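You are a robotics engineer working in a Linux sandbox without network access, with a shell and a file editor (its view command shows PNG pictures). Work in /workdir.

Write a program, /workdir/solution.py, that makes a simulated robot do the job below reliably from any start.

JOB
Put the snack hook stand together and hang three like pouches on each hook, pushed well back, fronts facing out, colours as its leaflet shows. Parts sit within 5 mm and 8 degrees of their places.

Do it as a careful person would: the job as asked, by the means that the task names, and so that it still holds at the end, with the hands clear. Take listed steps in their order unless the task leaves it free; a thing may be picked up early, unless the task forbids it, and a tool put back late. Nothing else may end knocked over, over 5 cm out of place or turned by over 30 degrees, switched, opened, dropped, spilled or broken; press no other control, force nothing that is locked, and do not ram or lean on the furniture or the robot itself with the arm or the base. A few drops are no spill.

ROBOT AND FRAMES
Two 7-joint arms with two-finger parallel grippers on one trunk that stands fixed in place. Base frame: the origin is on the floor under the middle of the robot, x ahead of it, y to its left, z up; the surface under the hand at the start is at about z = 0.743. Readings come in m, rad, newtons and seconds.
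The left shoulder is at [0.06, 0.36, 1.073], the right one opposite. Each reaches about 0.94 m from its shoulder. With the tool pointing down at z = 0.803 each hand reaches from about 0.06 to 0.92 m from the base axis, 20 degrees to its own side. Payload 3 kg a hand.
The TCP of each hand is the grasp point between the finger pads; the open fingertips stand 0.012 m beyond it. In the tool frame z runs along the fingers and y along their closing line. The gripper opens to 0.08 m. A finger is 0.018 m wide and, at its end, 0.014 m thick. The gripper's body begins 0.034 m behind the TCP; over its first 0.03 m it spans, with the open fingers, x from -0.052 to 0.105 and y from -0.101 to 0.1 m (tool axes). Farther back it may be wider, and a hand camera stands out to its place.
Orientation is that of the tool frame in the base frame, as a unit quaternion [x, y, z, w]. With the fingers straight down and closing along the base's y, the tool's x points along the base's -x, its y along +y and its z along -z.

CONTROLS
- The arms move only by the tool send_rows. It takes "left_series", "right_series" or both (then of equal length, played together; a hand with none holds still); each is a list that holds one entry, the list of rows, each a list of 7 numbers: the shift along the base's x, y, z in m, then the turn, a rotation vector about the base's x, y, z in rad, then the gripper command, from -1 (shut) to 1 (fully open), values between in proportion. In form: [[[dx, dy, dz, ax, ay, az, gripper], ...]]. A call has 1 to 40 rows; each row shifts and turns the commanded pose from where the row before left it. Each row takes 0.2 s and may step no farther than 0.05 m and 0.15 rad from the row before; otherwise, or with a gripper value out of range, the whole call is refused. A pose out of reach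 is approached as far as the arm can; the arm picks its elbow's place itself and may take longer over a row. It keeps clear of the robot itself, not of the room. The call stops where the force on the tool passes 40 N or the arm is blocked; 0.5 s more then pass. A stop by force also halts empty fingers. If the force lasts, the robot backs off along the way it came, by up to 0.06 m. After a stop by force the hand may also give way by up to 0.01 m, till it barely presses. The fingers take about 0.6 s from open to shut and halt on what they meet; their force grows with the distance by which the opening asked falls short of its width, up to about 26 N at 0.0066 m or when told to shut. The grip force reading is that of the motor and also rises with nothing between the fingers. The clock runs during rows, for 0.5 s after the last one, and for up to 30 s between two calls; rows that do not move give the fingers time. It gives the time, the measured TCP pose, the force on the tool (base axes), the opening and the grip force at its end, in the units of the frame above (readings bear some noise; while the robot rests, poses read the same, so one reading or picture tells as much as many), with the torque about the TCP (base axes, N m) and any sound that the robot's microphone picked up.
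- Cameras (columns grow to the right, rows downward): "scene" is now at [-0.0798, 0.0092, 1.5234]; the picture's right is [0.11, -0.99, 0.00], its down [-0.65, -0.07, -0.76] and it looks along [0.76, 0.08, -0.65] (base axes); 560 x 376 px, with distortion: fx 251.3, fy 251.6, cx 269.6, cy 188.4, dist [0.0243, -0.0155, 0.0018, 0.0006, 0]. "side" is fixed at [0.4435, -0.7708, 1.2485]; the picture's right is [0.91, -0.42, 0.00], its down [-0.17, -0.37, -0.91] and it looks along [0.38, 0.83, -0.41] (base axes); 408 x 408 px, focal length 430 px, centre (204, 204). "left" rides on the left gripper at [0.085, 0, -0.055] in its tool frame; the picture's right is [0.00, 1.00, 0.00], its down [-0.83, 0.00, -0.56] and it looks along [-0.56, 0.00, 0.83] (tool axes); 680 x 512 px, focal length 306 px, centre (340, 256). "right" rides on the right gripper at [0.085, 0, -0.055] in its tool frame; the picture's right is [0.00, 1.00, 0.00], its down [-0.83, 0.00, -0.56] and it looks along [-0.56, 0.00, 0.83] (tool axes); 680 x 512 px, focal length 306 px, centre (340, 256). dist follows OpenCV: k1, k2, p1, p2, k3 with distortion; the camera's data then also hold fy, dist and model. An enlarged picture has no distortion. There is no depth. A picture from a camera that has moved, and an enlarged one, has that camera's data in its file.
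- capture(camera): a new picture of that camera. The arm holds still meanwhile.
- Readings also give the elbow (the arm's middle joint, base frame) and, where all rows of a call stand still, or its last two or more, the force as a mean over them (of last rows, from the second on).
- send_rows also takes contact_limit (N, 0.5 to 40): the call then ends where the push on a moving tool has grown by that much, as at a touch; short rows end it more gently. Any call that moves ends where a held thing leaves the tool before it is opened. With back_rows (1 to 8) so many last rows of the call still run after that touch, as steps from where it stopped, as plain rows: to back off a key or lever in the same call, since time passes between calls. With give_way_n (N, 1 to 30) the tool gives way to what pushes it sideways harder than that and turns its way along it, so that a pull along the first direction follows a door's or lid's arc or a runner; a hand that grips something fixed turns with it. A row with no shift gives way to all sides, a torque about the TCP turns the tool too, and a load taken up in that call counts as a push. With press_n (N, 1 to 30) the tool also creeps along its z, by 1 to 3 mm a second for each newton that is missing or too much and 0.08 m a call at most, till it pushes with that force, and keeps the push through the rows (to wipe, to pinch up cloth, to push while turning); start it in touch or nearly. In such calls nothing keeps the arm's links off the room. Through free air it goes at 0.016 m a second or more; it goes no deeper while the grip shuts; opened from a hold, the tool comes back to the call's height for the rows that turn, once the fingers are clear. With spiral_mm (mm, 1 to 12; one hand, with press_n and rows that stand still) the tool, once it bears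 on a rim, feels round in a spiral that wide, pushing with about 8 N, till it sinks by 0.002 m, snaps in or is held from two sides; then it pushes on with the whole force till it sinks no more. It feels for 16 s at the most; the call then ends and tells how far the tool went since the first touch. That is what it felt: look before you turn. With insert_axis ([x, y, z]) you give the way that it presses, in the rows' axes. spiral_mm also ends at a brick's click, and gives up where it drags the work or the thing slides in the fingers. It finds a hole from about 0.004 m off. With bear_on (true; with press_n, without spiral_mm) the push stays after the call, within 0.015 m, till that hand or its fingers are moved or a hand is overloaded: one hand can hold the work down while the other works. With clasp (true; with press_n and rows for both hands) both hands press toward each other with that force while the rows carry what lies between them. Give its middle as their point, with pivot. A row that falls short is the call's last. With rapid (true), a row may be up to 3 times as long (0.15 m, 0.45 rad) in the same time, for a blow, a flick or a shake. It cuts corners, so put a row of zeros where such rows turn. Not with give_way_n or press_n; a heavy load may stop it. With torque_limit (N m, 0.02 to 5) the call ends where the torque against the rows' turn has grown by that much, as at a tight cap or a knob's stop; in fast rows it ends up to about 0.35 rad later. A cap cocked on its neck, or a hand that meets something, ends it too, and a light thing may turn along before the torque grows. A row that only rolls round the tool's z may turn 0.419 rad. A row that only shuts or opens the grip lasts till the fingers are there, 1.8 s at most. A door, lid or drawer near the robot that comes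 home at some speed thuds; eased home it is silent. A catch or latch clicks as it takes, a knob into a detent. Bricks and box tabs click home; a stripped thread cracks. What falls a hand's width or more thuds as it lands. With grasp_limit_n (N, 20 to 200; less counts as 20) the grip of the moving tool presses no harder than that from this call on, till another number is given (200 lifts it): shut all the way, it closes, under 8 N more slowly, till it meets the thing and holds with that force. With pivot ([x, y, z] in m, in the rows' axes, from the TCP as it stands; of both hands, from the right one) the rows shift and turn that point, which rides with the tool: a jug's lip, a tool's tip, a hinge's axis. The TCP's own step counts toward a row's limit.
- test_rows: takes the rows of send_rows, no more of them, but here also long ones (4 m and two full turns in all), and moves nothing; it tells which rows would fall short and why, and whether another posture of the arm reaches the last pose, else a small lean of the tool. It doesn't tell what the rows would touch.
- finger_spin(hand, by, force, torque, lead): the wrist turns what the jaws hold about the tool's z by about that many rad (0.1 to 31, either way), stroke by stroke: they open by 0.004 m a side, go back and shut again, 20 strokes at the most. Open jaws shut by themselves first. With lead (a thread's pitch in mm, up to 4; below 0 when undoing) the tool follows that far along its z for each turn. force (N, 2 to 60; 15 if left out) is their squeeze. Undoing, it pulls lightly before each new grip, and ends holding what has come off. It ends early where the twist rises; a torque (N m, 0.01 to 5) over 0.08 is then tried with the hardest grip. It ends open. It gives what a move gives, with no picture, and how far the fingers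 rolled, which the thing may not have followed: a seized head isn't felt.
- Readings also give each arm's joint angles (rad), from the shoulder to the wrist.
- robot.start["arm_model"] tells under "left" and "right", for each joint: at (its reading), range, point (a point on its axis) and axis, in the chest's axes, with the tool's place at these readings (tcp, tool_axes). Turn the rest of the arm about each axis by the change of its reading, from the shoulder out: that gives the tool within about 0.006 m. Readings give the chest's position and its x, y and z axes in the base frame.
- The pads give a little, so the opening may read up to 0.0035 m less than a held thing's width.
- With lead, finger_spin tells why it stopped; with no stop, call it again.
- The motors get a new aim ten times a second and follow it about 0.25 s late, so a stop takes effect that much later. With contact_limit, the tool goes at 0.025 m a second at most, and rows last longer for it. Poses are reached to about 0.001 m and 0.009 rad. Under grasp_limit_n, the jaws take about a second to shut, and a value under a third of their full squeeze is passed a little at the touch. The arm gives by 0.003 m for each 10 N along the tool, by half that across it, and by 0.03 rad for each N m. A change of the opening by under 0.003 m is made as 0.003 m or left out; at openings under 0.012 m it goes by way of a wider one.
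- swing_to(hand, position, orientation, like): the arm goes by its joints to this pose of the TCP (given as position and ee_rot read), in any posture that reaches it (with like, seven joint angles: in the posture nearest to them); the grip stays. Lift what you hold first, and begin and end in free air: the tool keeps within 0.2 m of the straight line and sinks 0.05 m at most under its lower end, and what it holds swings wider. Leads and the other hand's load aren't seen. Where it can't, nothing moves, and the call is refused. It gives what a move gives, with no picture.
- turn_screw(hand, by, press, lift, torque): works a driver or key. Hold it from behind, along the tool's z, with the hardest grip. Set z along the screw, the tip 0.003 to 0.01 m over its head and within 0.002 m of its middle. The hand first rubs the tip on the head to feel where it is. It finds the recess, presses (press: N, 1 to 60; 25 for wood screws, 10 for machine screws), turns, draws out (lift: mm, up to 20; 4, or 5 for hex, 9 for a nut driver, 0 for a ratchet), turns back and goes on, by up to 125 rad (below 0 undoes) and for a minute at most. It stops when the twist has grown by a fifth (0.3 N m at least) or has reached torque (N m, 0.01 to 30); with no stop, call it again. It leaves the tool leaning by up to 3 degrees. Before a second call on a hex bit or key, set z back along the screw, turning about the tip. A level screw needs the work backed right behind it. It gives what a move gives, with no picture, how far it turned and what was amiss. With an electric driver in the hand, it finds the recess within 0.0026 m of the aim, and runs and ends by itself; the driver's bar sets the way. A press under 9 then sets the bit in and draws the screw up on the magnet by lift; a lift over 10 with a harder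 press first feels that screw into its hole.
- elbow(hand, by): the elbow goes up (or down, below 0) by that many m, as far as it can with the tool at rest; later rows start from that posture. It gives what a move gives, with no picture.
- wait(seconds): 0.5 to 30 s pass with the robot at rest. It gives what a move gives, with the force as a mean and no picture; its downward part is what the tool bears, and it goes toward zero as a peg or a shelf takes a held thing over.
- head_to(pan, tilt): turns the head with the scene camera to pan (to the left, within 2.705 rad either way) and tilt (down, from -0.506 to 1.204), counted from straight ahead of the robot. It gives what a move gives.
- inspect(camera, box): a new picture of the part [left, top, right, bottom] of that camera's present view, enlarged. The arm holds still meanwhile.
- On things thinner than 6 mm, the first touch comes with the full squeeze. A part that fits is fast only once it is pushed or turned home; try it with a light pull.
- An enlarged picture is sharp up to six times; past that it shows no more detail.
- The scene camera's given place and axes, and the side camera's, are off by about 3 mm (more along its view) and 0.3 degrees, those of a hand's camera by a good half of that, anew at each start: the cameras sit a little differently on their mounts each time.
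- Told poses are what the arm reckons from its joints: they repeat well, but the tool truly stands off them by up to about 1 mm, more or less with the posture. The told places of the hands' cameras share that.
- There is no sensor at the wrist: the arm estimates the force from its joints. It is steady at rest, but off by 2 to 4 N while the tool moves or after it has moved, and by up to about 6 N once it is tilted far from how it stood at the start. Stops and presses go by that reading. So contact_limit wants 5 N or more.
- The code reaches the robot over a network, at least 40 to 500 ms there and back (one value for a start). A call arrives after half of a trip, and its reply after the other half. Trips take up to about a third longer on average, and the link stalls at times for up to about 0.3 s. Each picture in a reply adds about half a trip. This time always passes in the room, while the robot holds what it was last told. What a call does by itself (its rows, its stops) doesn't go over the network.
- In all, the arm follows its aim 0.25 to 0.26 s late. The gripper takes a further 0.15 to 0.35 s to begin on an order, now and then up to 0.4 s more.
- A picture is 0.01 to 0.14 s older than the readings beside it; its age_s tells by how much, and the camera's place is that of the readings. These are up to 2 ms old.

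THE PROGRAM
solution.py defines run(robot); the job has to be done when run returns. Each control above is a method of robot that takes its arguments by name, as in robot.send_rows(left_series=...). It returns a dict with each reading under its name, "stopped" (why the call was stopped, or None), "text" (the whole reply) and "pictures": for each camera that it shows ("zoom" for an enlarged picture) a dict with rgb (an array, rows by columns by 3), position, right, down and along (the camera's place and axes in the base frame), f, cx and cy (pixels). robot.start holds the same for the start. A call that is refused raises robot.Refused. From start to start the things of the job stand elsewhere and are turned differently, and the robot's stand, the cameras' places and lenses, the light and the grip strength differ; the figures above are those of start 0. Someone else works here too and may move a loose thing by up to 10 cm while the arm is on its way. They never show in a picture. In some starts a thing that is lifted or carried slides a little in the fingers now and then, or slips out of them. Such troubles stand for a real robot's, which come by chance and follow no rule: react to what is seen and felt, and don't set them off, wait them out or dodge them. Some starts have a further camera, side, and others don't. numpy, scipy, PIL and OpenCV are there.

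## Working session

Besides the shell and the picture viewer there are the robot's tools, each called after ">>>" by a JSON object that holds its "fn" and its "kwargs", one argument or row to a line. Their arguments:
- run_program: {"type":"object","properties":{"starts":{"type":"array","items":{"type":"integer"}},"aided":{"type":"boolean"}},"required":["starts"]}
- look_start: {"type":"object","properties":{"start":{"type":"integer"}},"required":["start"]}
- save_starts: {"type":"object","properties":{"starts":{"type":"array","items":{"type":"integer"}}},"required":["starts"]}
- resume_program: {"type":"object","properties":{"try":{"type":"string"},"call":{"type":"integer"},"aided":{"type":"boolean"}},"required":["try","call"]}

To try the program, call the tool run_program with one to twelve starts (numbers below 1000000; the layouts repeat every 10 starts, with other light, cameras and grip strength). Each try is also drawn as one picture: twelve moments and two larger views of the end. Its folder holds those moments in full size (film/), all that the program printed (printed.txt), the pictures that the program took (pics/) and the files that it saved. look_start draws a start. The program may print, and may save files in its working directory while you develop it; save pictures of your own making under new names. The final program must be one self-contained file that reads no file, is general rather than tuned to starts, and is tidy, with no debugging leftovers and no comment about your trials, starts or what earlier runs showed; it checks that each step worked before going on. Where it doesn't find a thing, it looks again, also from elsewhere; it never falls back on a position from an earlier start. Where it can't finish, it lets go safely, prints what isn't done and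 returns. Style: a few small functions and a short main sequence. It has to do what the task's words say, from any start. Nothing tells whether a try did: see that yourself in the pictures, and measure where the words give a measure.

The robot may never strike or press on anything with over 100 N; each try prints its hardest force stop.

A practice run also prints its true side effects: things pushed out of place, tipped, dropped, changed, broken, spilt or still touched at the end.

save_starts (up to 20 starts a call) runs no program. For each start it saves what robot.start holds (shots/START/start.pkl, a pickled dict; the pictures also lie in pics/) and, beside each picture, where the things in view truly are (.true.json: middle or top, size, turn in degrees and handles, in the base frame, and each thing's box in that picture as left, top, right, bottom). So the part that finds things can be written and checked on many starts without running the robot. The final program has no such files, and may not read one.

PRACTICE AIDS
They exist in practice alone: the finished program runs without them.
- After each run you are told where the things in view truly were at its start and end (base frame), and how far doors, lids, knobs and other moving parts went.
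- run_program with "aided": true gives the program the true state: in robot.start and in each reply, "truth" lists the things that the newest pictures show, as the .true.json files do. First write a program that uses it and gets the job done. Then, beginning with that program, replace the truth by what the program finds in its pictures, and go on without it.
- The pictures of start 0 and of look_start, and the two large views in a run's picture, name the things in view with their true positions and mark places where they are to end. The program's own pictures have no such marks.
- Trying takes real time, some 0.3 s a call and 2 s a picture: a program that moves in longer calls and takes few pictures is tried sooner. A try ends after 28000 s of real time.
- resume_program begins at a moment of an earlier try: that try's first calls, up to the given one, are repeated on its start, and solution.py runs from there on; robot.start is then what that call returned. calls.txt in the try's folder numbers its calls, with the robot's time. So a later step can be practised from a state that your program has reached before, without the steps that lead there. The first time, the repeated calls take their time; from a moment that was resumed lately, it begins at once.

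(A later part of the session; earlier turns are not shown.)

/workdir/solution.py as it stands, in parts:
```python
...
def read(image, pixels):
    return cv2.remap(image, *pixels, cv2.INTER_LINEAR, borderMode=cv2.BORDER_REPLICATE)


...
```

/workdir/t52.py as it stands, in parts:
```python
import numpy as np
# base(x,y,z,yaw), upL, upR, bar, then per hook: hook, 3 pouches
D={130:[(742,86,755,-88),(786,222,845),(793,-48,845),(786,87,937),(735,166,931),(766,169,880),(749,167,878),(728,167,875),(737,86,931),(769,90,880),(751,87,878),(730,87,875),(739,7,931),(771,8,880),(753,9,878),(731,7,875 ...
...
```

>>> {"fn": "run_program", "kwargs": {
  "starts": [160,161,162,163,164,165,166,167,168,169]
}}

```text
start 160: the program ran to its end; ended at 1002 s after 627 calls; force stops 0; side effects: none; picture: runs/059_start160/film.png
truly, at the start (base frame, m): hook stand base middle [0.741, 0.129, 0.752], turned -91.0 degrees; square upright middle [0.65, 0.613, 0.845], turned -79.0 degrees; square upright middle [0.662, 0.554, 0.845], turned -79.0 degrees; cross bar middle [0.913, 0.341, 0.749], turned -104.0 degrees; display hook middle [0.67, 0.424, 0.767], turned -57.0 degrees; pea snack pouch middle [0.733, -0.219, 0.794], turned -81.0 degrees; pea snack pouch middle [0.798, -0.284, 0.794], turned -81.0 degrees; pea snack pouch middle [0.831, -0.131, 0.794], turned -81.0 degrees; display hook middle [0.697, 0.382, 0.767], turned -57.0 degrees; haw sweet pouch middle [0.743, -0.292, 0.794], turned -81.0 degrees; haw sweet pouch middle [0.776, -0.139, 0.794], turned -81.0 degrees; haw sweet pouch middle [0.841, -0.203, 0.794], turned -81.0 degrees; display hook middle [0.725, 0.34, 0.767], turned -57.0 degrees; peanut snack pouch middle [0.722,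 -0.147, 0.794], turned -81.0 degrees; peanut snack pouch middle [0.787, -0.211, 0.794], turned -81.0 degrees; peanut snack pouch middle [0.852, -0.276, 0.794], turned -81.0 degrees
truly, at the end (base frame, m): hook stand base middle [0.741, 0.087, 0.752], turned -88.0 degrees; square upright middle [0.785, 0.223, 0.842], turned -88.0 degrees; square upright middle [0.792, -0.047, 0.842], turned -88.0 degrees; cross bar middle [0.785, 0.088, 0.934], turned 92.0 degrees; display hook middle [0.734, 0.166, 0.928], turned -88.0 degrees; pea snack pouch middle [0.764, 0.17, 0.876], turned -88.0 degrees; pea snack pouch middle [0.747, 0.169, 0.874], turned -88.0 degrees; pea snack pouch middle [0.725, 0.168, 0.872], turned -88.0 degrees; display hook middle [0.736, 0.086, 0.928], turned -88.0 degrees; haw sweet pouch middle [0.766, 0.089, 0.876], turned -88.0 degrees; haw sweet pouch middle [0.749, 0.089, 0.874], turned -88.0 degrees; haw sweet pouch middle [0.728, 0.088, 0.872], turned -88.0 degrees; display hook middle [0.738, 0.007, 0.928], turned -88.0 degrees; peanut snack pouch middle [0.769, 0.01, 0.877], turned -88.0 degrees; peanut snack pouch middle [0.751, 0.008, 0.874], turned -88.0 degrees; peanut snack pouch middle [0.731, 0.007, 0.872], turned -88.0 degrees
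Done.

start 161: the program ran to its end; ended at 943 s after 634 calls; force stops 0; side effects: none; picture: runs/059_start161/film.png
truly, at the start (base frame, m): hook stand base middle [0.783, 0.034, 0.767], turned -93.0 degrees; square upright middle [0.74, 0.528, 0.86], turned -64.0 degrees; square upright middle [0.767, 0.474, 0.86], turned -64.0 degrees; cross bar middle [0.923, 0.383, 0.764], turned -68.0 degrees; display hook middle [0.765, 0.353, 0.781], turned -121.0 degrees; pea snack pouch middle [0.745, -0.285, 0.809], turned -101.0 degrees; pea snack pouch middle [0.785, -0.368, 0.809], turned -101.0 degrees; pea snack pouch middle [0.868, -0.236, 0.809], turned -101.0 degrees; display hook middle [0.739, 0.31, 0.781], turned -121.0 degrees; haw sweet pouch middle [0.731, -0.357, 0.809], turned -101.0 degrees; haw sweet pouch middle [0.814, -0.225, 0.809], turned -101.0 degrees; haw sweet pouch middle [0.853, -0.307, 0.809], turned -101.0 degrees; display hook middle [0.713, 0.267, 0.781], turned -121.0 degrees; peanut snack pouch middle [0.76, -0.214, 0.809], turned -101.0 degrees; peanut snack pouch middle [0.799, -0.296, 0.809], turned -101.0 degrees; peanut snack pouch middle [0.839, -0.379, 0.809], turned -101.0 degrees
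truly, at the end (base frame, m): hook stand base middle [0.735, 0.054, 0.767], turned -93.0 degrees; square upright middle [0.79, 0.186, 0.856], turned -93.0 degrees; square upright middle [0.775, -0.083, 0.856], turned -93.0 degrees; cross bar middle [0.779, 0.051, 0.948], turned 87.0 degrees; display hook middle [0.734, 0.133, 0.942], turned -93.0 degrees; pea snack pouch middle [0.767, 0.134, 0.891], turned -93.0 degrees; pea snack pouch middle [0.747, 0.135, 0.889], turned -93.0 degrees; pea snack pouch middle [0.726, 0.136, 0.887], turned -93.0 degrees; display hook middle [0.73, 0.054, 0.942], turned -93.0 degrees; haw sweet pouch middle [0.76, 0.055, 0.891], turned -93.0 degrees; haw sweet pouch middle [0.743, 0.056, 0.889], turned -93.0 degrees; haw sweet pouch middle [0.722, 0.057, 0.887], turned -93.0 degrees; display hook middle [0.726, -0.027, 0.942], turned -93.0 degrees; peanut snack pouch middle [0.756, -0.027, 0.891], turned -93.0 degrees; peanut snack pouch middle [0.738, -0.026, 0.889], turned -93.0 degrees; peanut snack pouch middle [0.718, -0.025, 0.886], turned -93.0 degrees
Done.

start 162: the program ran to its end; ended at 1008 s after 580 calls; force stops 0; side effects: none; picture: runs/059_start162/film.png
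truly, at the start (base frame, m): hook stand base middle [0.719, 0.016, 0.758], turned -89.0 degrees; square upright middle [0.813, 0.467, 0.851], turned -110.0 degrees; square upright middle [0.792, 0.41, 0.851], turned -110.0 degrees; cross bar middle [0.918, 0.356, 0.755], turned -84.0 degrees; display hook middle [0.751, 0.322, 0.772], turned -100.0 degrees; pea snack pouch middle [0.769, -0.284, 0.8], turned -115.0 degrees; pea snack pouch middle [0.787, -0.374, 0.8], turned -115.0 degrees; pea snack pouch middle [0.899, -0.265, 0.8], turned -115.0 degrees; display hook middle [0.743, 0.273, 0.772], turned -100.0 degrees; haw sweet pouch middle [0.738, -0.35, 0.8], turned -115.0 degrees; haw sweet pouch middle [0.849, -0.241, 0.8], turned -115.0 degrees; haw sweet pouch middle [0.868, -0.331, 0.8], turned -115.0 degrees; display hook middle [0.735, 0.224, 0.772], turned -100.0 degrees; peanut snack pouch middle [0.799, -0.218, 0.8], turned -115.0 degrees; peanut snack pouch middle [0.818, -0.307, 0.8], turned -115.0 degrees; peanut snack pouch middle [0.837, -0.397, 0.8], turned -115.0 degrees
truly, at the end (base frame, m): hook stand base middle [0.719, 0.016, 0.758], turned -89.0 degrees; square upright middle [0.765, 0.152, 0.847], turned -89.0 degrees; square upright middle [0.768, -0.119, 0.847], turned -89.0 degrees; cross bar middle [0.764, 0.016, 0.939], turned 91.0 degrees; display hook middle [0.713, 0.096, 0.933], turned -89.0 degrees; pea snack pouch middle [0.744, 0.097, 0.882], turned -90.0 degrees; pea snack pouch middle [0.727, 0.098, 0.88], turned -90.0 degrees; pea snack pouch middle [0.707, 0.098, 0.877], turned -90.0 degrees; display hook middle [0.714, 0.015, 0.933], turned -89.0 degrees; haw sweet pouch middle [0.745, 0.016, 0.882], turned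 -89.0 degrees; haw sweet pouch middle [0.728, 0.016, 0.88], turned -90.0 degrees; haw sweet pouch middle [0.707, 0.017, 0.877], turned -90.0 degrees; display hook middle [0.715, -0.064, 0.933], turned -89.0 degrees; peanut snack pouch middle [0.745, -0.063, 0.882], turned -90.0 degrees; peanut snack pouch middle [0.728, -0.062, 0.88], turned -89.0 degrees; peanut snack pouch middle [0.708, -0.063, 0.877], turned -90.0 degrees
Done.

start 163: the program ran to its end; ended at 1005 s after 650 calls; force stops 0; side effects: none; picture: runs/059_start163/film.png
truly, at the start (base frame, m): hook stand base middle [0.815, 0.141, 0.767], turned -82.0 degrees; square upright middle [0.657, 0.585, 0.86], turned -111.0 degrees; square upright middle [0.636, 0.53, 0.86], turned -111.0 degrees; cross bar middle [0.947, 0.402, 0.764], turned -101.0 degrees; display hook middle [0.579, 0.415, 0.782], turned -72.0 degrees; pea snack pouch middle [0.694, -0.189, 0.809], turned -73.0 degrees; pea snack pouch middle [0.768, -0.243, 0.809], turned -73.0 degrees; pea snack pouch middle [0.779, -0.087, 0.809], turned -73.0 degrees; display hook middle [0.594, 0.368, 0.782], turned -72.0 degrees; haw sweet pouch middle [0.715, -0.259, 0.809], turned -73.0 degrees; haw sweet pouch middle [0.726, -0.103, 0.809], turned -73.0 degrees; haw sweet pouch middle [0.8, -0.157, 0.809], turned -73.0 degrees; display hook middle [0.61, 0.32, 0.782], turned -72.0 degrees; peanut snack pouch middle [0.673, -0.119, 0.809], turned -73.0 degrees; peanut snack pouch middle [0.747, -0.173, 0.809], turned -73.0 degrees; peanut snack pouch middle [0.82, -0.227, 0.809], turned -73.0 degrees
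truly, at the end (base frame, m): hook stand base middle [0.713, 0.134, 0.767], turned -89.0 degrees; square upright middle [0.757, 0.27, 0.857], turned -89.0 degrees; square upright middle [0.764, 0.0, 0.857], turned -89.0 degrees; cross bar middle [0.757, 0.134, 0.949], turned 91.0 degrees; display hook middle [0.706, 0.213, 0.943], turned -89.0 degrees; pea snack pouch middle [0.736, 0.214, 0.891], turned -88.0 degrees; pea snack pouch middle [0.718, 0.212, 0.889], turned -89.0 degrees; pea snack pouch middle [0.698, 0.212, 0.887], turned -89.0 degrees; display hook middle [0.708, 0.133, 0.943], turned -89.0 degrees; haw sweet pouch middle [0.738, 0.133, 0.891], turned -89.0 degrees; haw sweet pouch middle [0.72, 0.132, 0.889], turned -89.0 degrees; haw sweet pouch middle [0.701, 0.131, 0.887], turned -89.0 degrees; display hook middle [0.71, 0.053, 0.943], turned -89.0 degrees; peanut snack pouch middle [0.739, 0.053, 0.891], turned -89.0 degrees; peanut snack pouch middle [0.721, 0.052, 0.889], turned -89.0 degrees; peanut snack pouch middle [0.702, 0.052, 0.887], turned -89.0 degrees
Done.

start 164: the program ran to its end; ended at 916 s after 650 calls; force stops 0; side effects: none; picture: runs/059_start164/film.png
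truly, at the start (base frame, m): hook stand base middle [0.808, 0.138, 0.768], turned -90.0 degrees; square upright middle [0.734, 0.606, 0.861], turned -108.0 degrees; square upright middle [0.716, 0.549, 0.861], turned -108.0 degrees; cross bar middle [0.846, 0.477, 0.765], turned -81.0 degrees; display hook middle [0.671, 0.454, 0.782], turned -82.0 degrees; pea snack pouch middle [0.657, -0.177, 0.81], turned -88.0 degrees; pea snack pouch middle [0.715, -0.248, 0.81], turned -88.0 degrees; pea snack pouch middle [0.765, -0.101, 0.81], turned -88.0 degrees; display hook middle [0.678, 0.405, 0.782], turned -82.0 degrees; haw sweet pouch middle [0.66, -0.25, 0.81], turned -88.0 degrees; haw sweet pouch middle [0.71, -0.103, 0.81], turned -88.0 degrees; haw sweet pouch middle [0.767, -0.174, 0.81], turned -88.0 degrees; display hook middle [0.685, 0.355, 0.782], turned -82.0 degrees; peanut snack pouch middle [0.655, -0.104, 0.81], turned -88.0 degrees; peanut snack pouch middle [0.712, -0.176, 0.81], turned -88.0 degrees; peanut snack pouch middle [0.77, -0.247, 0.81], turned -88.0 degrees
truly, at the end (base frame, m): hook stand base middle [0.708, 0.136, 0.768], turned -87.0 degrees; square upright middle [0.747, 0.274, 0.857], turned -87.0 degrees; square upright middle [0.763, 0.004, 0.857], turned -87.0 degrees; cross bar middle [0.752, 0.139, 0.949], turned 93.0 degrees; display hook middle [0.697, 0.216, 0.944], turned -87.0 degrees; pea snack pouch middle [0.728, 0.218, 0.892], turned -87.0 degrees; pea snack pouch middle [0.711, 0.215, 0.89], turned -87.0 degrees; pea snack pouch middle [0.691, 0.215, 0.888], turned -87.0 degrees; display hook middle [0.702, 0.135, 0.944], turned -87.0 degrees; haw sweet pouch middle [0.734, 0.137, 0.892], turned -87.0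 degrees; haw sweet pouch middle [0.716, 0.137, 0.89], turned -86.0 degrees; haw sweet pouch middle [0.695, 0.135, 0.888], turned -86.0 degrees; display hook middle [0.707, 0.056, 0.944], turned -87.0 degrees; peanut snack pouch middle [0.738, 0.058, 0.892], turned -86.0 degrees; peanut snack pouch middle [0.72, 0.057, 0.89], turned -87.0 degrees; peanut snack pouch middle [0.7, 0.056, 0.888], turned -87.0 degrees
Done.

start 165: the program ran to its end; ended at 1001 s after 664 calls; force stops 0; side effects: none; picture: runs/059_start165/film.png
truly, at the start (base frame, m): hook stand base middle [0.751, 0.128, 0.759], turned -84.0 degrees; square upright middle [0.538, 0.449, 0.852], turned -72.0 degrees; square upright middle [0.556, 0.392, 0.852], turned -72.0 degrees; cross bar middle [0.876, 0.328, 0.756], turned -70.0 degrees; display hook middle [0.697, 0.418, 0.773], turned -70.0 degrees; pea snack pouch middle [0.69, -0.236, 0.801], turned -84.0 degrees; pea snack pouch middle [0.752, -0.304, 0.801], turned -84.0 degrees; pea snack pouch middle [0.793, -0.153, 0.801], turned -84.0 degrees; display hook middle [0.714, 0.371, 0.773], turned -70.0 degrees; haw sweet pouch middle [0.697, -0.309, 0.801], turned -84.0 degrees; haw sweet pouch middle [0.738, -0.158, 0.801], turned -84.0 degrees; haw sweet pouch middle [0.8, -0.226, 0.801], turned -84.0 degrees; display hook middle [0.731, 0.324, 0.773], turned -70.0 degrees; peanut snack pouch middle [0.684, -0.163, 0.801], turned -84.0 degrees; peanut snack pouch middle [0.745, -0.231, 0.801], turned -84.0 degrees; peanut snack pouch middle [0.806, -0.299, 0.801], turned -84.0 degrees
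truly, at the end (base frame, m): hook stand base middle [0.718, 0.086, 0.759], turned -87.0 degrees; square upright middle [0.758, 0.223, 0.848], turned -87.0 degrees; square upright middle [0.772, -0.047, 0.848], turned -87.0 degrees; cross bar middle [0.762, 0.088, 0.94], turned 93.0 degrees; display hook middle [0.708, 0.165, 0.934], turned -87.0 degrees; pea snack pouch middle [0.738, 0.169, 0.882], turned -87.0 degrees; pea snack pouch middle [0.72, 0.168, 0.88], turned -87.0 degrees; pea snack pouch middle [0.699, 0.166, 0.878], turned -87.0 degrees; display hook middle [0.712, 0.085, 0.934], turned -87.0 degrees; haw sweet pouch middle [0.741, 0.089, 0.882], turned -87.0 degrees; haw sweet pouch middle [0.723, 0.087, 0.88], turned -88.0 degrees; haw sweet pouch middle [0.703, 0.086, 0.878], turned -88.0 degrees; display hook middle [0.716, 0.005, 0.934], turned -87.0 degrees; peanut snack pouch middle [0.746, 0.009, 0.882], turned -87.0 degrees; peanut snack pouch middle [0.729, 0.007, 0.881], turned -88.0 degrees; peanut snack pouch middle [0.708, 0.005, 0.878], turned -88.0 degrees
Trouble with finding the base: the base was not felt
Done.

start 166: the program ran to its end; ended at 1347 s after 840 calls; force stops 0; side effects: none; picture: runs/059_start166/film.png
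truly, at the start (base frame, m): hook stand base middle [0.772, 0.027, 0.758], turned -92.0 degrees; square upright middle [0.781, 0.536, 0.851], turned -108.0 degrees; square upright middle [0.762, 0.479, 0.851], turned -108.0 degrees; cross bar middle [0.886, 0.425, 0.755], turned -86.0 degrees; display hook middle [0.692, 0.344, 0.772], turned -69.0 degrees; pea snack pouch middle [0.765, -0.284, 0.8], turned -110.0 degrees; pea snack pouch middle [0.792, -0.372, 0.8], turned -110.0 degrees; pea snack pouch middle [0.894, -0.254, 0.8], turned -110.0 degrees; display hook middle [0.71, 0.297, 0.772], turned -69.0 degrees; haw sweet pouch middle [0.74, -0.353, 0.8], turned -110.0 degrees; haw sweet pouch middle [0.842, -0.235, 0.8], turned -110.0 degrees; haw sweet pouch middle [0.868, -0.322, 0.8], turned -110.0 degrees; display hook middle [0.728, 0.251, 0.772], turned -69.0 degrees; peanut snack pouch middle [0.791, -0.216, 0.8], turned -110.0 degrees; peanut snack pouch middle [0.817, -0.303, 0.8], turned -110.0 degrees; peanut snack pouch middle [0.843, -0.391, 0.8], turned -110.0 degrees
truly, at the end (base frame, m): hook stand base middle [0.733, 0.051, 0.758], turned -91.0 degrees; square upright middle [0.783, 0.185, 0.847], turned -91.0 degrees; square upright middle [0.778, -0.085, 0.847], turned -91.0 degrees; cross bar middle [0.778, 0.05, 0.94], turned 89.0 degrees; display hook middle [0.729, 0.132, 0.934], turned -91.0 degrees; pea snack pouch middle [0.763, 0.133, 0.883], turned -91.0 degrees; pea snack pouch middle [0.745, 0.133, 0.881], turned -91.0 degrees; pea snack pouch middle [0.721, 0.134, 0.878], turned -91.0 degrees; display hook middle [0.728, 0.051, 0.934], turned -91.0 degrees; haw sweet pouch middle [0.76, 0.053, 0.882], turned -91.0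 degrees; haw sweet pouch middle [0.743, 0.053, 0.881], turned -91.0 degrees; haw sweet pouch middle [0.721, 0.053, 0.878], turned -91.0 degrees; display hook middle [0.727, -0.029, 0.934], turned -91.0 degrees; peanut snack pouch middle [0.759, -0.029, 0.882], turned -92.0 degrees; peanut snack pouch middle [0.741, -0.028, 0.88], turned -91.0 degrees; peanut snack pouch middle [0.721, -0.029, 0.878], turned -91.0 degrees
Trouble with bringing the cross bar within reach: the cross bar slipped out of the fingers
Trouble with a red pouch: the red pouch slipped out of the fingers
Trouble with a red pouch: the red pouch slipped out of the fingers
Trouble with a green pouch: the green pouch slipped out of the fingers
Done.

start 167: the program ran to its end; ended at 816 s after 598 calls; force stops 0; side effects: none; picture: runs/059_start167/film.png
truly, at the start (base frame, m): hook stand base middle [0.713, 0.061, 0.767], turned -73.0 degrees; square upright middle [0.71, 0.561, 0.86], turned -83.0 degrees; square upright middle [0.718, 0.502, 0.86], turned -83.0 degrees; cross bar middle [0.926, 0.33, 0.764], turned -92.0 degrees; display hook middle [0.669, 0.372, 0.781], turned -94.0 degrees; pea snack pouch middle [0.716, -0.286, 0.809], turned -91.0 degrees; pea snack pouch middle [0.769, -0.36, 0.809], turned -91.0 degrees; pea snack pouch middle [0.828, -0.216, 0.809], turned -91.0 degrees; display hook middle [0.665, 0.323, 0.781], turned -94.0 degrees; haw sweet pouch middle [0.714, -0.359, 0.809], turned -91.0 degrees; haw sweet pouch middle [0.773, -0.215, 0.809], turned -91.0 degrees; haw sweet pouch middle [0.826, -0.289, 0.809], turned -91.0 degrees; display hook middle [0.662, 0.273, 0.781], turned -94.0 degrees; peanut snack pouch middle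 [0.718, -0.213, 0.809], turned -91.0 degrees; peanut snack pouch middle [0.771, -0.288, 0.809], turned -91.0 degrees; peanut snack pouch middle [0.824, -0.362, 0.809], turned -91.0 degrees
truly, at the end (base frame, m): hook stand base middle [0.713, 0.061, 0.767], turned -73.0 degrees; square upright middle [0.719, 0.204, 0.856], turned -73.0 degrees; square upright middle [0.797, -0.055, 0.856], turned -73.0 degrees; cross bar middle [0.755, 0.073, 0.948], turned -73.0 degrees; display hook middle [0.685, 0.136, 0.942], turned -73.0 degrees; pea snack pouch middle [0.713, 0.144, 0.89], turned -73.0 degrees; pea snack pouch middle [0.696, 0.14, 0.889], turned -73.0 degrees; pea snack pouch middle [0.678, 0.133, 0.886], turned -74.0 degrees; display hook middle [0.708, 0.059, 0.942], turned -73.0 degrees; haw sweet pouch middle [0.737, 0.07, 0.891], turned -73.0 degrees; haw sweet pouch middle [0.721, 0.063, 0.889], turned -73.0 degrees; haw sweet pouch middle [0.701, 0.056, 0.886], turned -73.0 degrees; display hook middle [0.731, -0.018, 0.942], turned -73.0 degrees; peanut snack pouch middle [0.76, -0.009, 0.891], turned -73.0 degrees; peanut snack pouch middle [0.743, -0.013, 0.889], turned -74.0 degrees; peanut snack pouch middle [0.724, -0.02, 0.886], turned -73.0 degrees
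Done.

start 168: the program ran to its end; ended at 1054 s after 674 calls; force stops 0; side effects: none; picture: runs/059_start168/film.png
truly, at the start (base frame, m): hook stand base middle [0.793, -0.021, 0.76], turned -82.0 degrees; square upright middle [0.651, 0.46, 0.853], turned -106.0 degrees; square upright middle [0.635, 0.402, 0.853], turned -106.0 degrees; cross bar middle [0.794, 0.346, 0.757], turned -97.0 degrees; display hook middle [0.67, 0.317, 0.774], turned -93.0 degrees; pea snack pouch middle [0.712, -0.341, 0.802], turned -77.0 degrees; pea snack pouch middle [0.782, -0.4, 0.802], turned -77.0 degrees; pea snack pouch middle [0.803, -0.246, 0.802], turned -77.0 degrees; display hook middle [0.667, 0.267, 0.774], turned -93.0 degrees; haw sweet pouch middle [0.729, -0.412, 0.802], turned -77.0 degrees; haw sweet pouch middle [0.749, -0.258, 0.802], turned -77.0 degrees; haw sweet pouch middle [0.819, -0.317, 0.802], turned -77.0 degrees; display hook middle [0.665, 0.217, 0.774], turned -93.0 degrees; peanut snack pouch middle [0.696, -0.27, 0.802], turned -77.0 degrees; peanut snack pouch middle [0.766, -0.329, 0.802], turned -77.0 degrees; peanut snack pouch middle [0.836, -0.388, 0.802], turned -77.0 degrees
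truly, at the end (base frame, m): hook stand base middle [0.697, -0.015, 0.76], turned -86.0 degrees; square upright middle [0.736, 0.123, 0.849], turned -86.0 degrees; square upright middle [0.753, -0.147, 0.849], turned -86.0 degrees; cross bar middle [0.741, -0.012, 0.941], turned -86.0 degrees; display hook middle [0.687, 0.065, 0.935], turned -86.0 degrees; pea snack pouch middle [0.717, 0.069, 0.884], turned -86.0 degrees; pea snack pouch middle [0.7, 0.065, 0.882], turned -86.0 degrees; pea snack pouch middle [0.678, 0.067, 0.879], turned -86.0 degrees; display hook middle [0.692, -0.016, 0.935], turned -86.0 degrees; haw sweet pouch middle [0.722, -0.013, 0.884], turned -87.0 degrees; haw sweet pouch middle [0.705, -0.013, 0.882], turned -87.0 degrees; haw sweet pouch middle [0.683, -0.014, 0.879], turned -87.0 degrees; display hook middle [0.697, -0.096, 0.935], turned -86.0 degrees; peanut snack pouch middle [0.728, -0.091, 0.884], turned -87.0 degrees; peanut snack pouch middle [0.71, -0.092, 0.882], turned -87.0 degrees; peanut snack pouch middle [0.688, -0.095, 0.879], turned -87.0 degrees
Done.

start 169: the program ran to its end; ended at 1372 s after 775 calls; force stops 0; side effects: none; picture: runs/059_start169/film.png
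truly, at the start (base frame, m): hook stand base middle [0.781, 0.002, 0.753], turned -98.0 degrees; square upright middle [0.688, 0.448, 0.846], turned -99.0 degrees; square upright middle [0.679, 0.388, 0.846], turned -99.0 degrees; cross bar middle [0.909, 0.331, 0.75], turned -99.0 degrees; display hook middle [0.756, 0.319, 0.767], turned -87.0 degrees; pea snack pouch middle [0.768, -0.332, 0.795], turned -113.0 degrees; pea snack pouch middle [0.788, -0.421, 0.795], turned -114.0 degrees; pea snack pouch middle [0.898, -0.309, 0.795], turned -113.0 degrees; display hook middle [0.758, 0.269, 0.767], turned -87.0 degrees; haw sweet pouch middle [0.738, -0.398, 0.795], turned -113.0 degrees; haw sweet pouch middle [0.847, -0.287, 0.795], turned -113.0 degrees; haw sweet pouch middle [0.868, -0.376, 0.795], turned -113.0 degrees; display hook middle [0.76, 0.219, 0.767], turned -87.0 degrees; peanut snack pouch middle [0.797, -0.265, 0.795], turned -113.0 degrees; peanut snack pouch middle [0.818, -0.354, 0.795], turned -113.0 degrees; peanut snack pouch middle [0.839, -0.443, 0.795], turned -114.0 degrees
truly, at the end (base frame, m): hook stand base middle [0.728, 0.037, 0.753], turned -94.0 degrees; square upright middle [0.785, 0.169, 0.842], turned -94.0 degrees; square upright middle [0.765, -0.101, 0.842], turned -94.0 degrees; cross bar middle [0.772, 0.035, 0.935], turned 86.0 degrees; display hook middle [0.729, 0.117, 0.929], turned -94.0 degrees; pea snack pouch middle [0.759, 0.115, 0.877], turned -95.0 degrees; pea snack pouch middle [0.741, 0.118, 0.875], turned -95.0 degrees; pea snack pouch middle [0.721, 0.119, 0.873], turned -95.0 degrees; display hook middle [0.723, 0.038, 0.929], turned -94.0 degrees; haw sweet pouch middle [0.754, 0.038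, 0.877], turned -95.0 degrees; haw sweet pouch middle [0.737, 0.039, 0.875], turned -94.0 degrees; haw sweet pouch middle [0.715, 0.04, 0.873], turned -94.0 degrees; display hook middle [0.717, -0.042, 0.929], turned -94.0 degrees; peanut snack pouch middle [0.747, -0.042, 0.877], turned -94.0 degrees; peanut snack pouch middle [0.73, -0.042, 0.875], turned -95.0 degrees; peanut snack pouch middle [0.709, -0.04, 0.873], turned -94.0 degrees
Trouble with a yellow pouch: the yellow pouch slipped out of the fingers
Trouble with a green pouch: the green pouch slipped out of the fingers
Done.
```

```bash
cd /workdir && python - <<'E'
import re
s=open('t52.py').read()
D='''D={160:[(741,87,752),(785,223,842),(792,-47,842),(785,88,934),(734,166,928),(764,170,876),(747,169,874),(725,168,872),(736,86,928),(766,89,876),(749,89,874),(728,88,872),(738,7,928),(769,10,877),(751,8,874),(731,7,872)],
161:[(735,54,767),(790,186,856),(775,-83,856),(779,51,948),(734,133,942),(767,134,891),(747,135,889),(726,136,887),(730,54,942),(760,55,891),(743,56,889),(722,57,887),(726,-27,942),(756,-27,891),(738,-26,889),(718,-25,886)],
162:[(719,16,758),(765,152,847),(768,-119,847),(764,16,939),(713,96,933),(744,97,882),(727,98,880),(707,98,877),(714,15,933),(745,16,882),(728,16,880),(707,17,877),(715,-64,933),(745,-63,882),(728,-62,880),(708,-63,877)],
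163:[(713,134,767),(757,270,857),(764,0,857),(757,134,949),(706,213,943),(736,214,891),(718,212,889),(698,212,887),(708,133,943),(738,133,891),(720,132,889),(701,131,887),(710,53,943),(739,53,891),(721,52,889),(702,52,887)],
164:[(708,136,768),(747,274,857),(763,4,857),(752,139,949),(697,216,944),(728,218,892),(711,215,890),(691,215,888),(702,135,944),(734,137,892),(716,137,890),(695,135,888),(707,56,944),(738,58,892),(720,57,890),(700,56,888)],
165:[(718,86,759),(758,223,848),(772,-47,848),(762,88,940),(708,165,934),(738,169,882),(720,168,880),(699,166,878),(712,85,934),(741,89,882),(723,87,880),(703,86,878),(716,5,934),(746,9,882),(729,7,881),(708,5,878)],
166:[(733,51,758),(783,185,847),(778,-85,847),(778,50,940),(729,132,934),(763,133,883),(745,133,881),(721,134,878),(728,51,934),(760,53,882),(743,53,881),(721,53,878),(727,-29,934),(759,-29,882),(741,-28,880),(721,-29,878)],
167:[(713,61,767),(719,204,856),(797,-55,856),(755,73,948),(685,136,942),(713,144,890),(696,140,889),(678,133,886),(708,59,942),(737,70,891),(721,63,889),(701,56,886),(731,-18,942),(760,-9,891),(743,-13,889),(724,-20,886)],
168:[(697,-15,760),(736,123,849),(753,-147,849),(741,-12,941),(687,65,935),(717,69,884),(700,65,882),(678,67,879),(692,-16,935),(722,-13,884),(705,-13,882),(683,-14,879),(697,-96,935),(728,-91,884),(710,-92,882),(688,-95,879)],
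169:[(728,37,753),(785,169,842),(765,-101,842),(772,35,935),(729,117,929),(759,115,877),(741,118,875),(721,119,873),(723,38,929),(754,38,877),(737,39,875),(715,40,873),(717,-42,929),(747,-42,877),(730,-42,875),(709,-40,873)]}
'''
exec('import numpy as np\n'+D+s[s.index('R=[]'):])
from PIL import Image
import glob
fs=[sorted(glob.glob(f'runs/059_start{s}/film/*.png'))[-1] for s in range(160,170)]+sorted(glob.glob('runs/059_start165/film/*.png'))[:2]
print(fs[-2:])
W=Image.new('RGB',(448*4,340*3))
for i,f in enumerate(fs):
    im=Image.open(f).convert('RGB'); w,h=im.size
    W.paste(im.crop((int(w*.3),int(h*.18),int(w*.76),int(h*.7))).resize((448,340),Image.LANCZOS),(448*(i%4),340*(i//4)))
W.save('v/end059.png')
E
cmp solution.py runs/059_start169/solution.py && echo same
```

```text
upL    [ 47.5 135.   89. ] spread [0.5 0.8 1. ]
upR    [  47.5 -135.3   89. ] spread [0.5 0.7 1. ]
bar    [ 44.1  -0.2 181. ] spread [0.9 1.5 1. ]
hookL  [ -5.1  79.9 175.5] spread [1.1 1.  0.5]
p1     [ 25.1  81.2 124. ] spread [3.3 1.8 1. ]
p2     [  7.6  81.6 122. ] spread [2.9 3.8 1. ]
p3     [-13.3  81.3 120. ] spread [2.2 3.  1. ]
hookM  [ -5.   -0.7 175.5] spread [1.  1.3 0.5]
p1     [ 25.3   1.5 124. ] spread [2.2 3.2 1. ]
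p2     [  8.1   1.1 122. ] spread [3.  3.3 1. ]
p3     [-13.    1.2 120. ] spread [2.  3.9 1. ]
hookR  [ -5.1 -80.4 175.5] spread [1.1 0.9 0.5]
p1     [ 25.2 -79.4 124. ] spread [2.2 2.3 1. ]
p2     [  7.6 -79.3 122. ] spread [1.8 2.8 0. ]
p3     [-12.8 -79.8 119.5] spread [2.3 1.9 0.5]
['runs/059_start165/film/00_0s.png', 'runs/059_start165/film/01_38s.png']
same
```

View /workdir/v/end059.png

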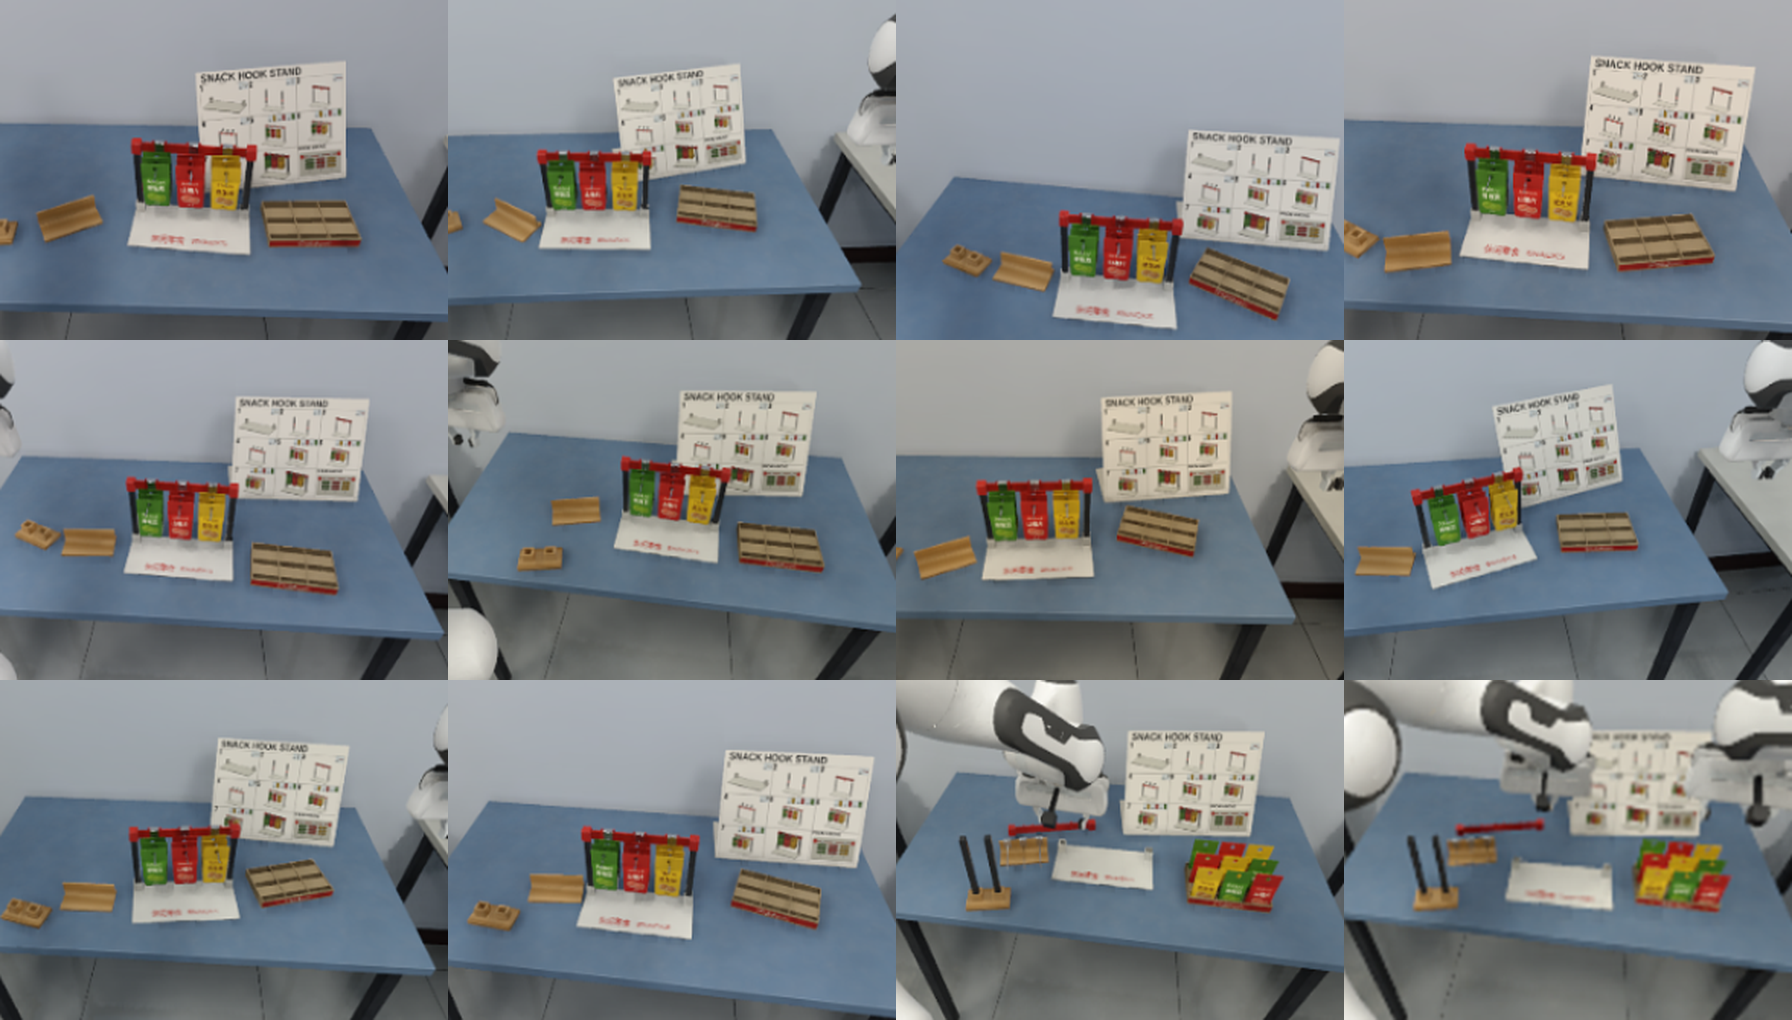

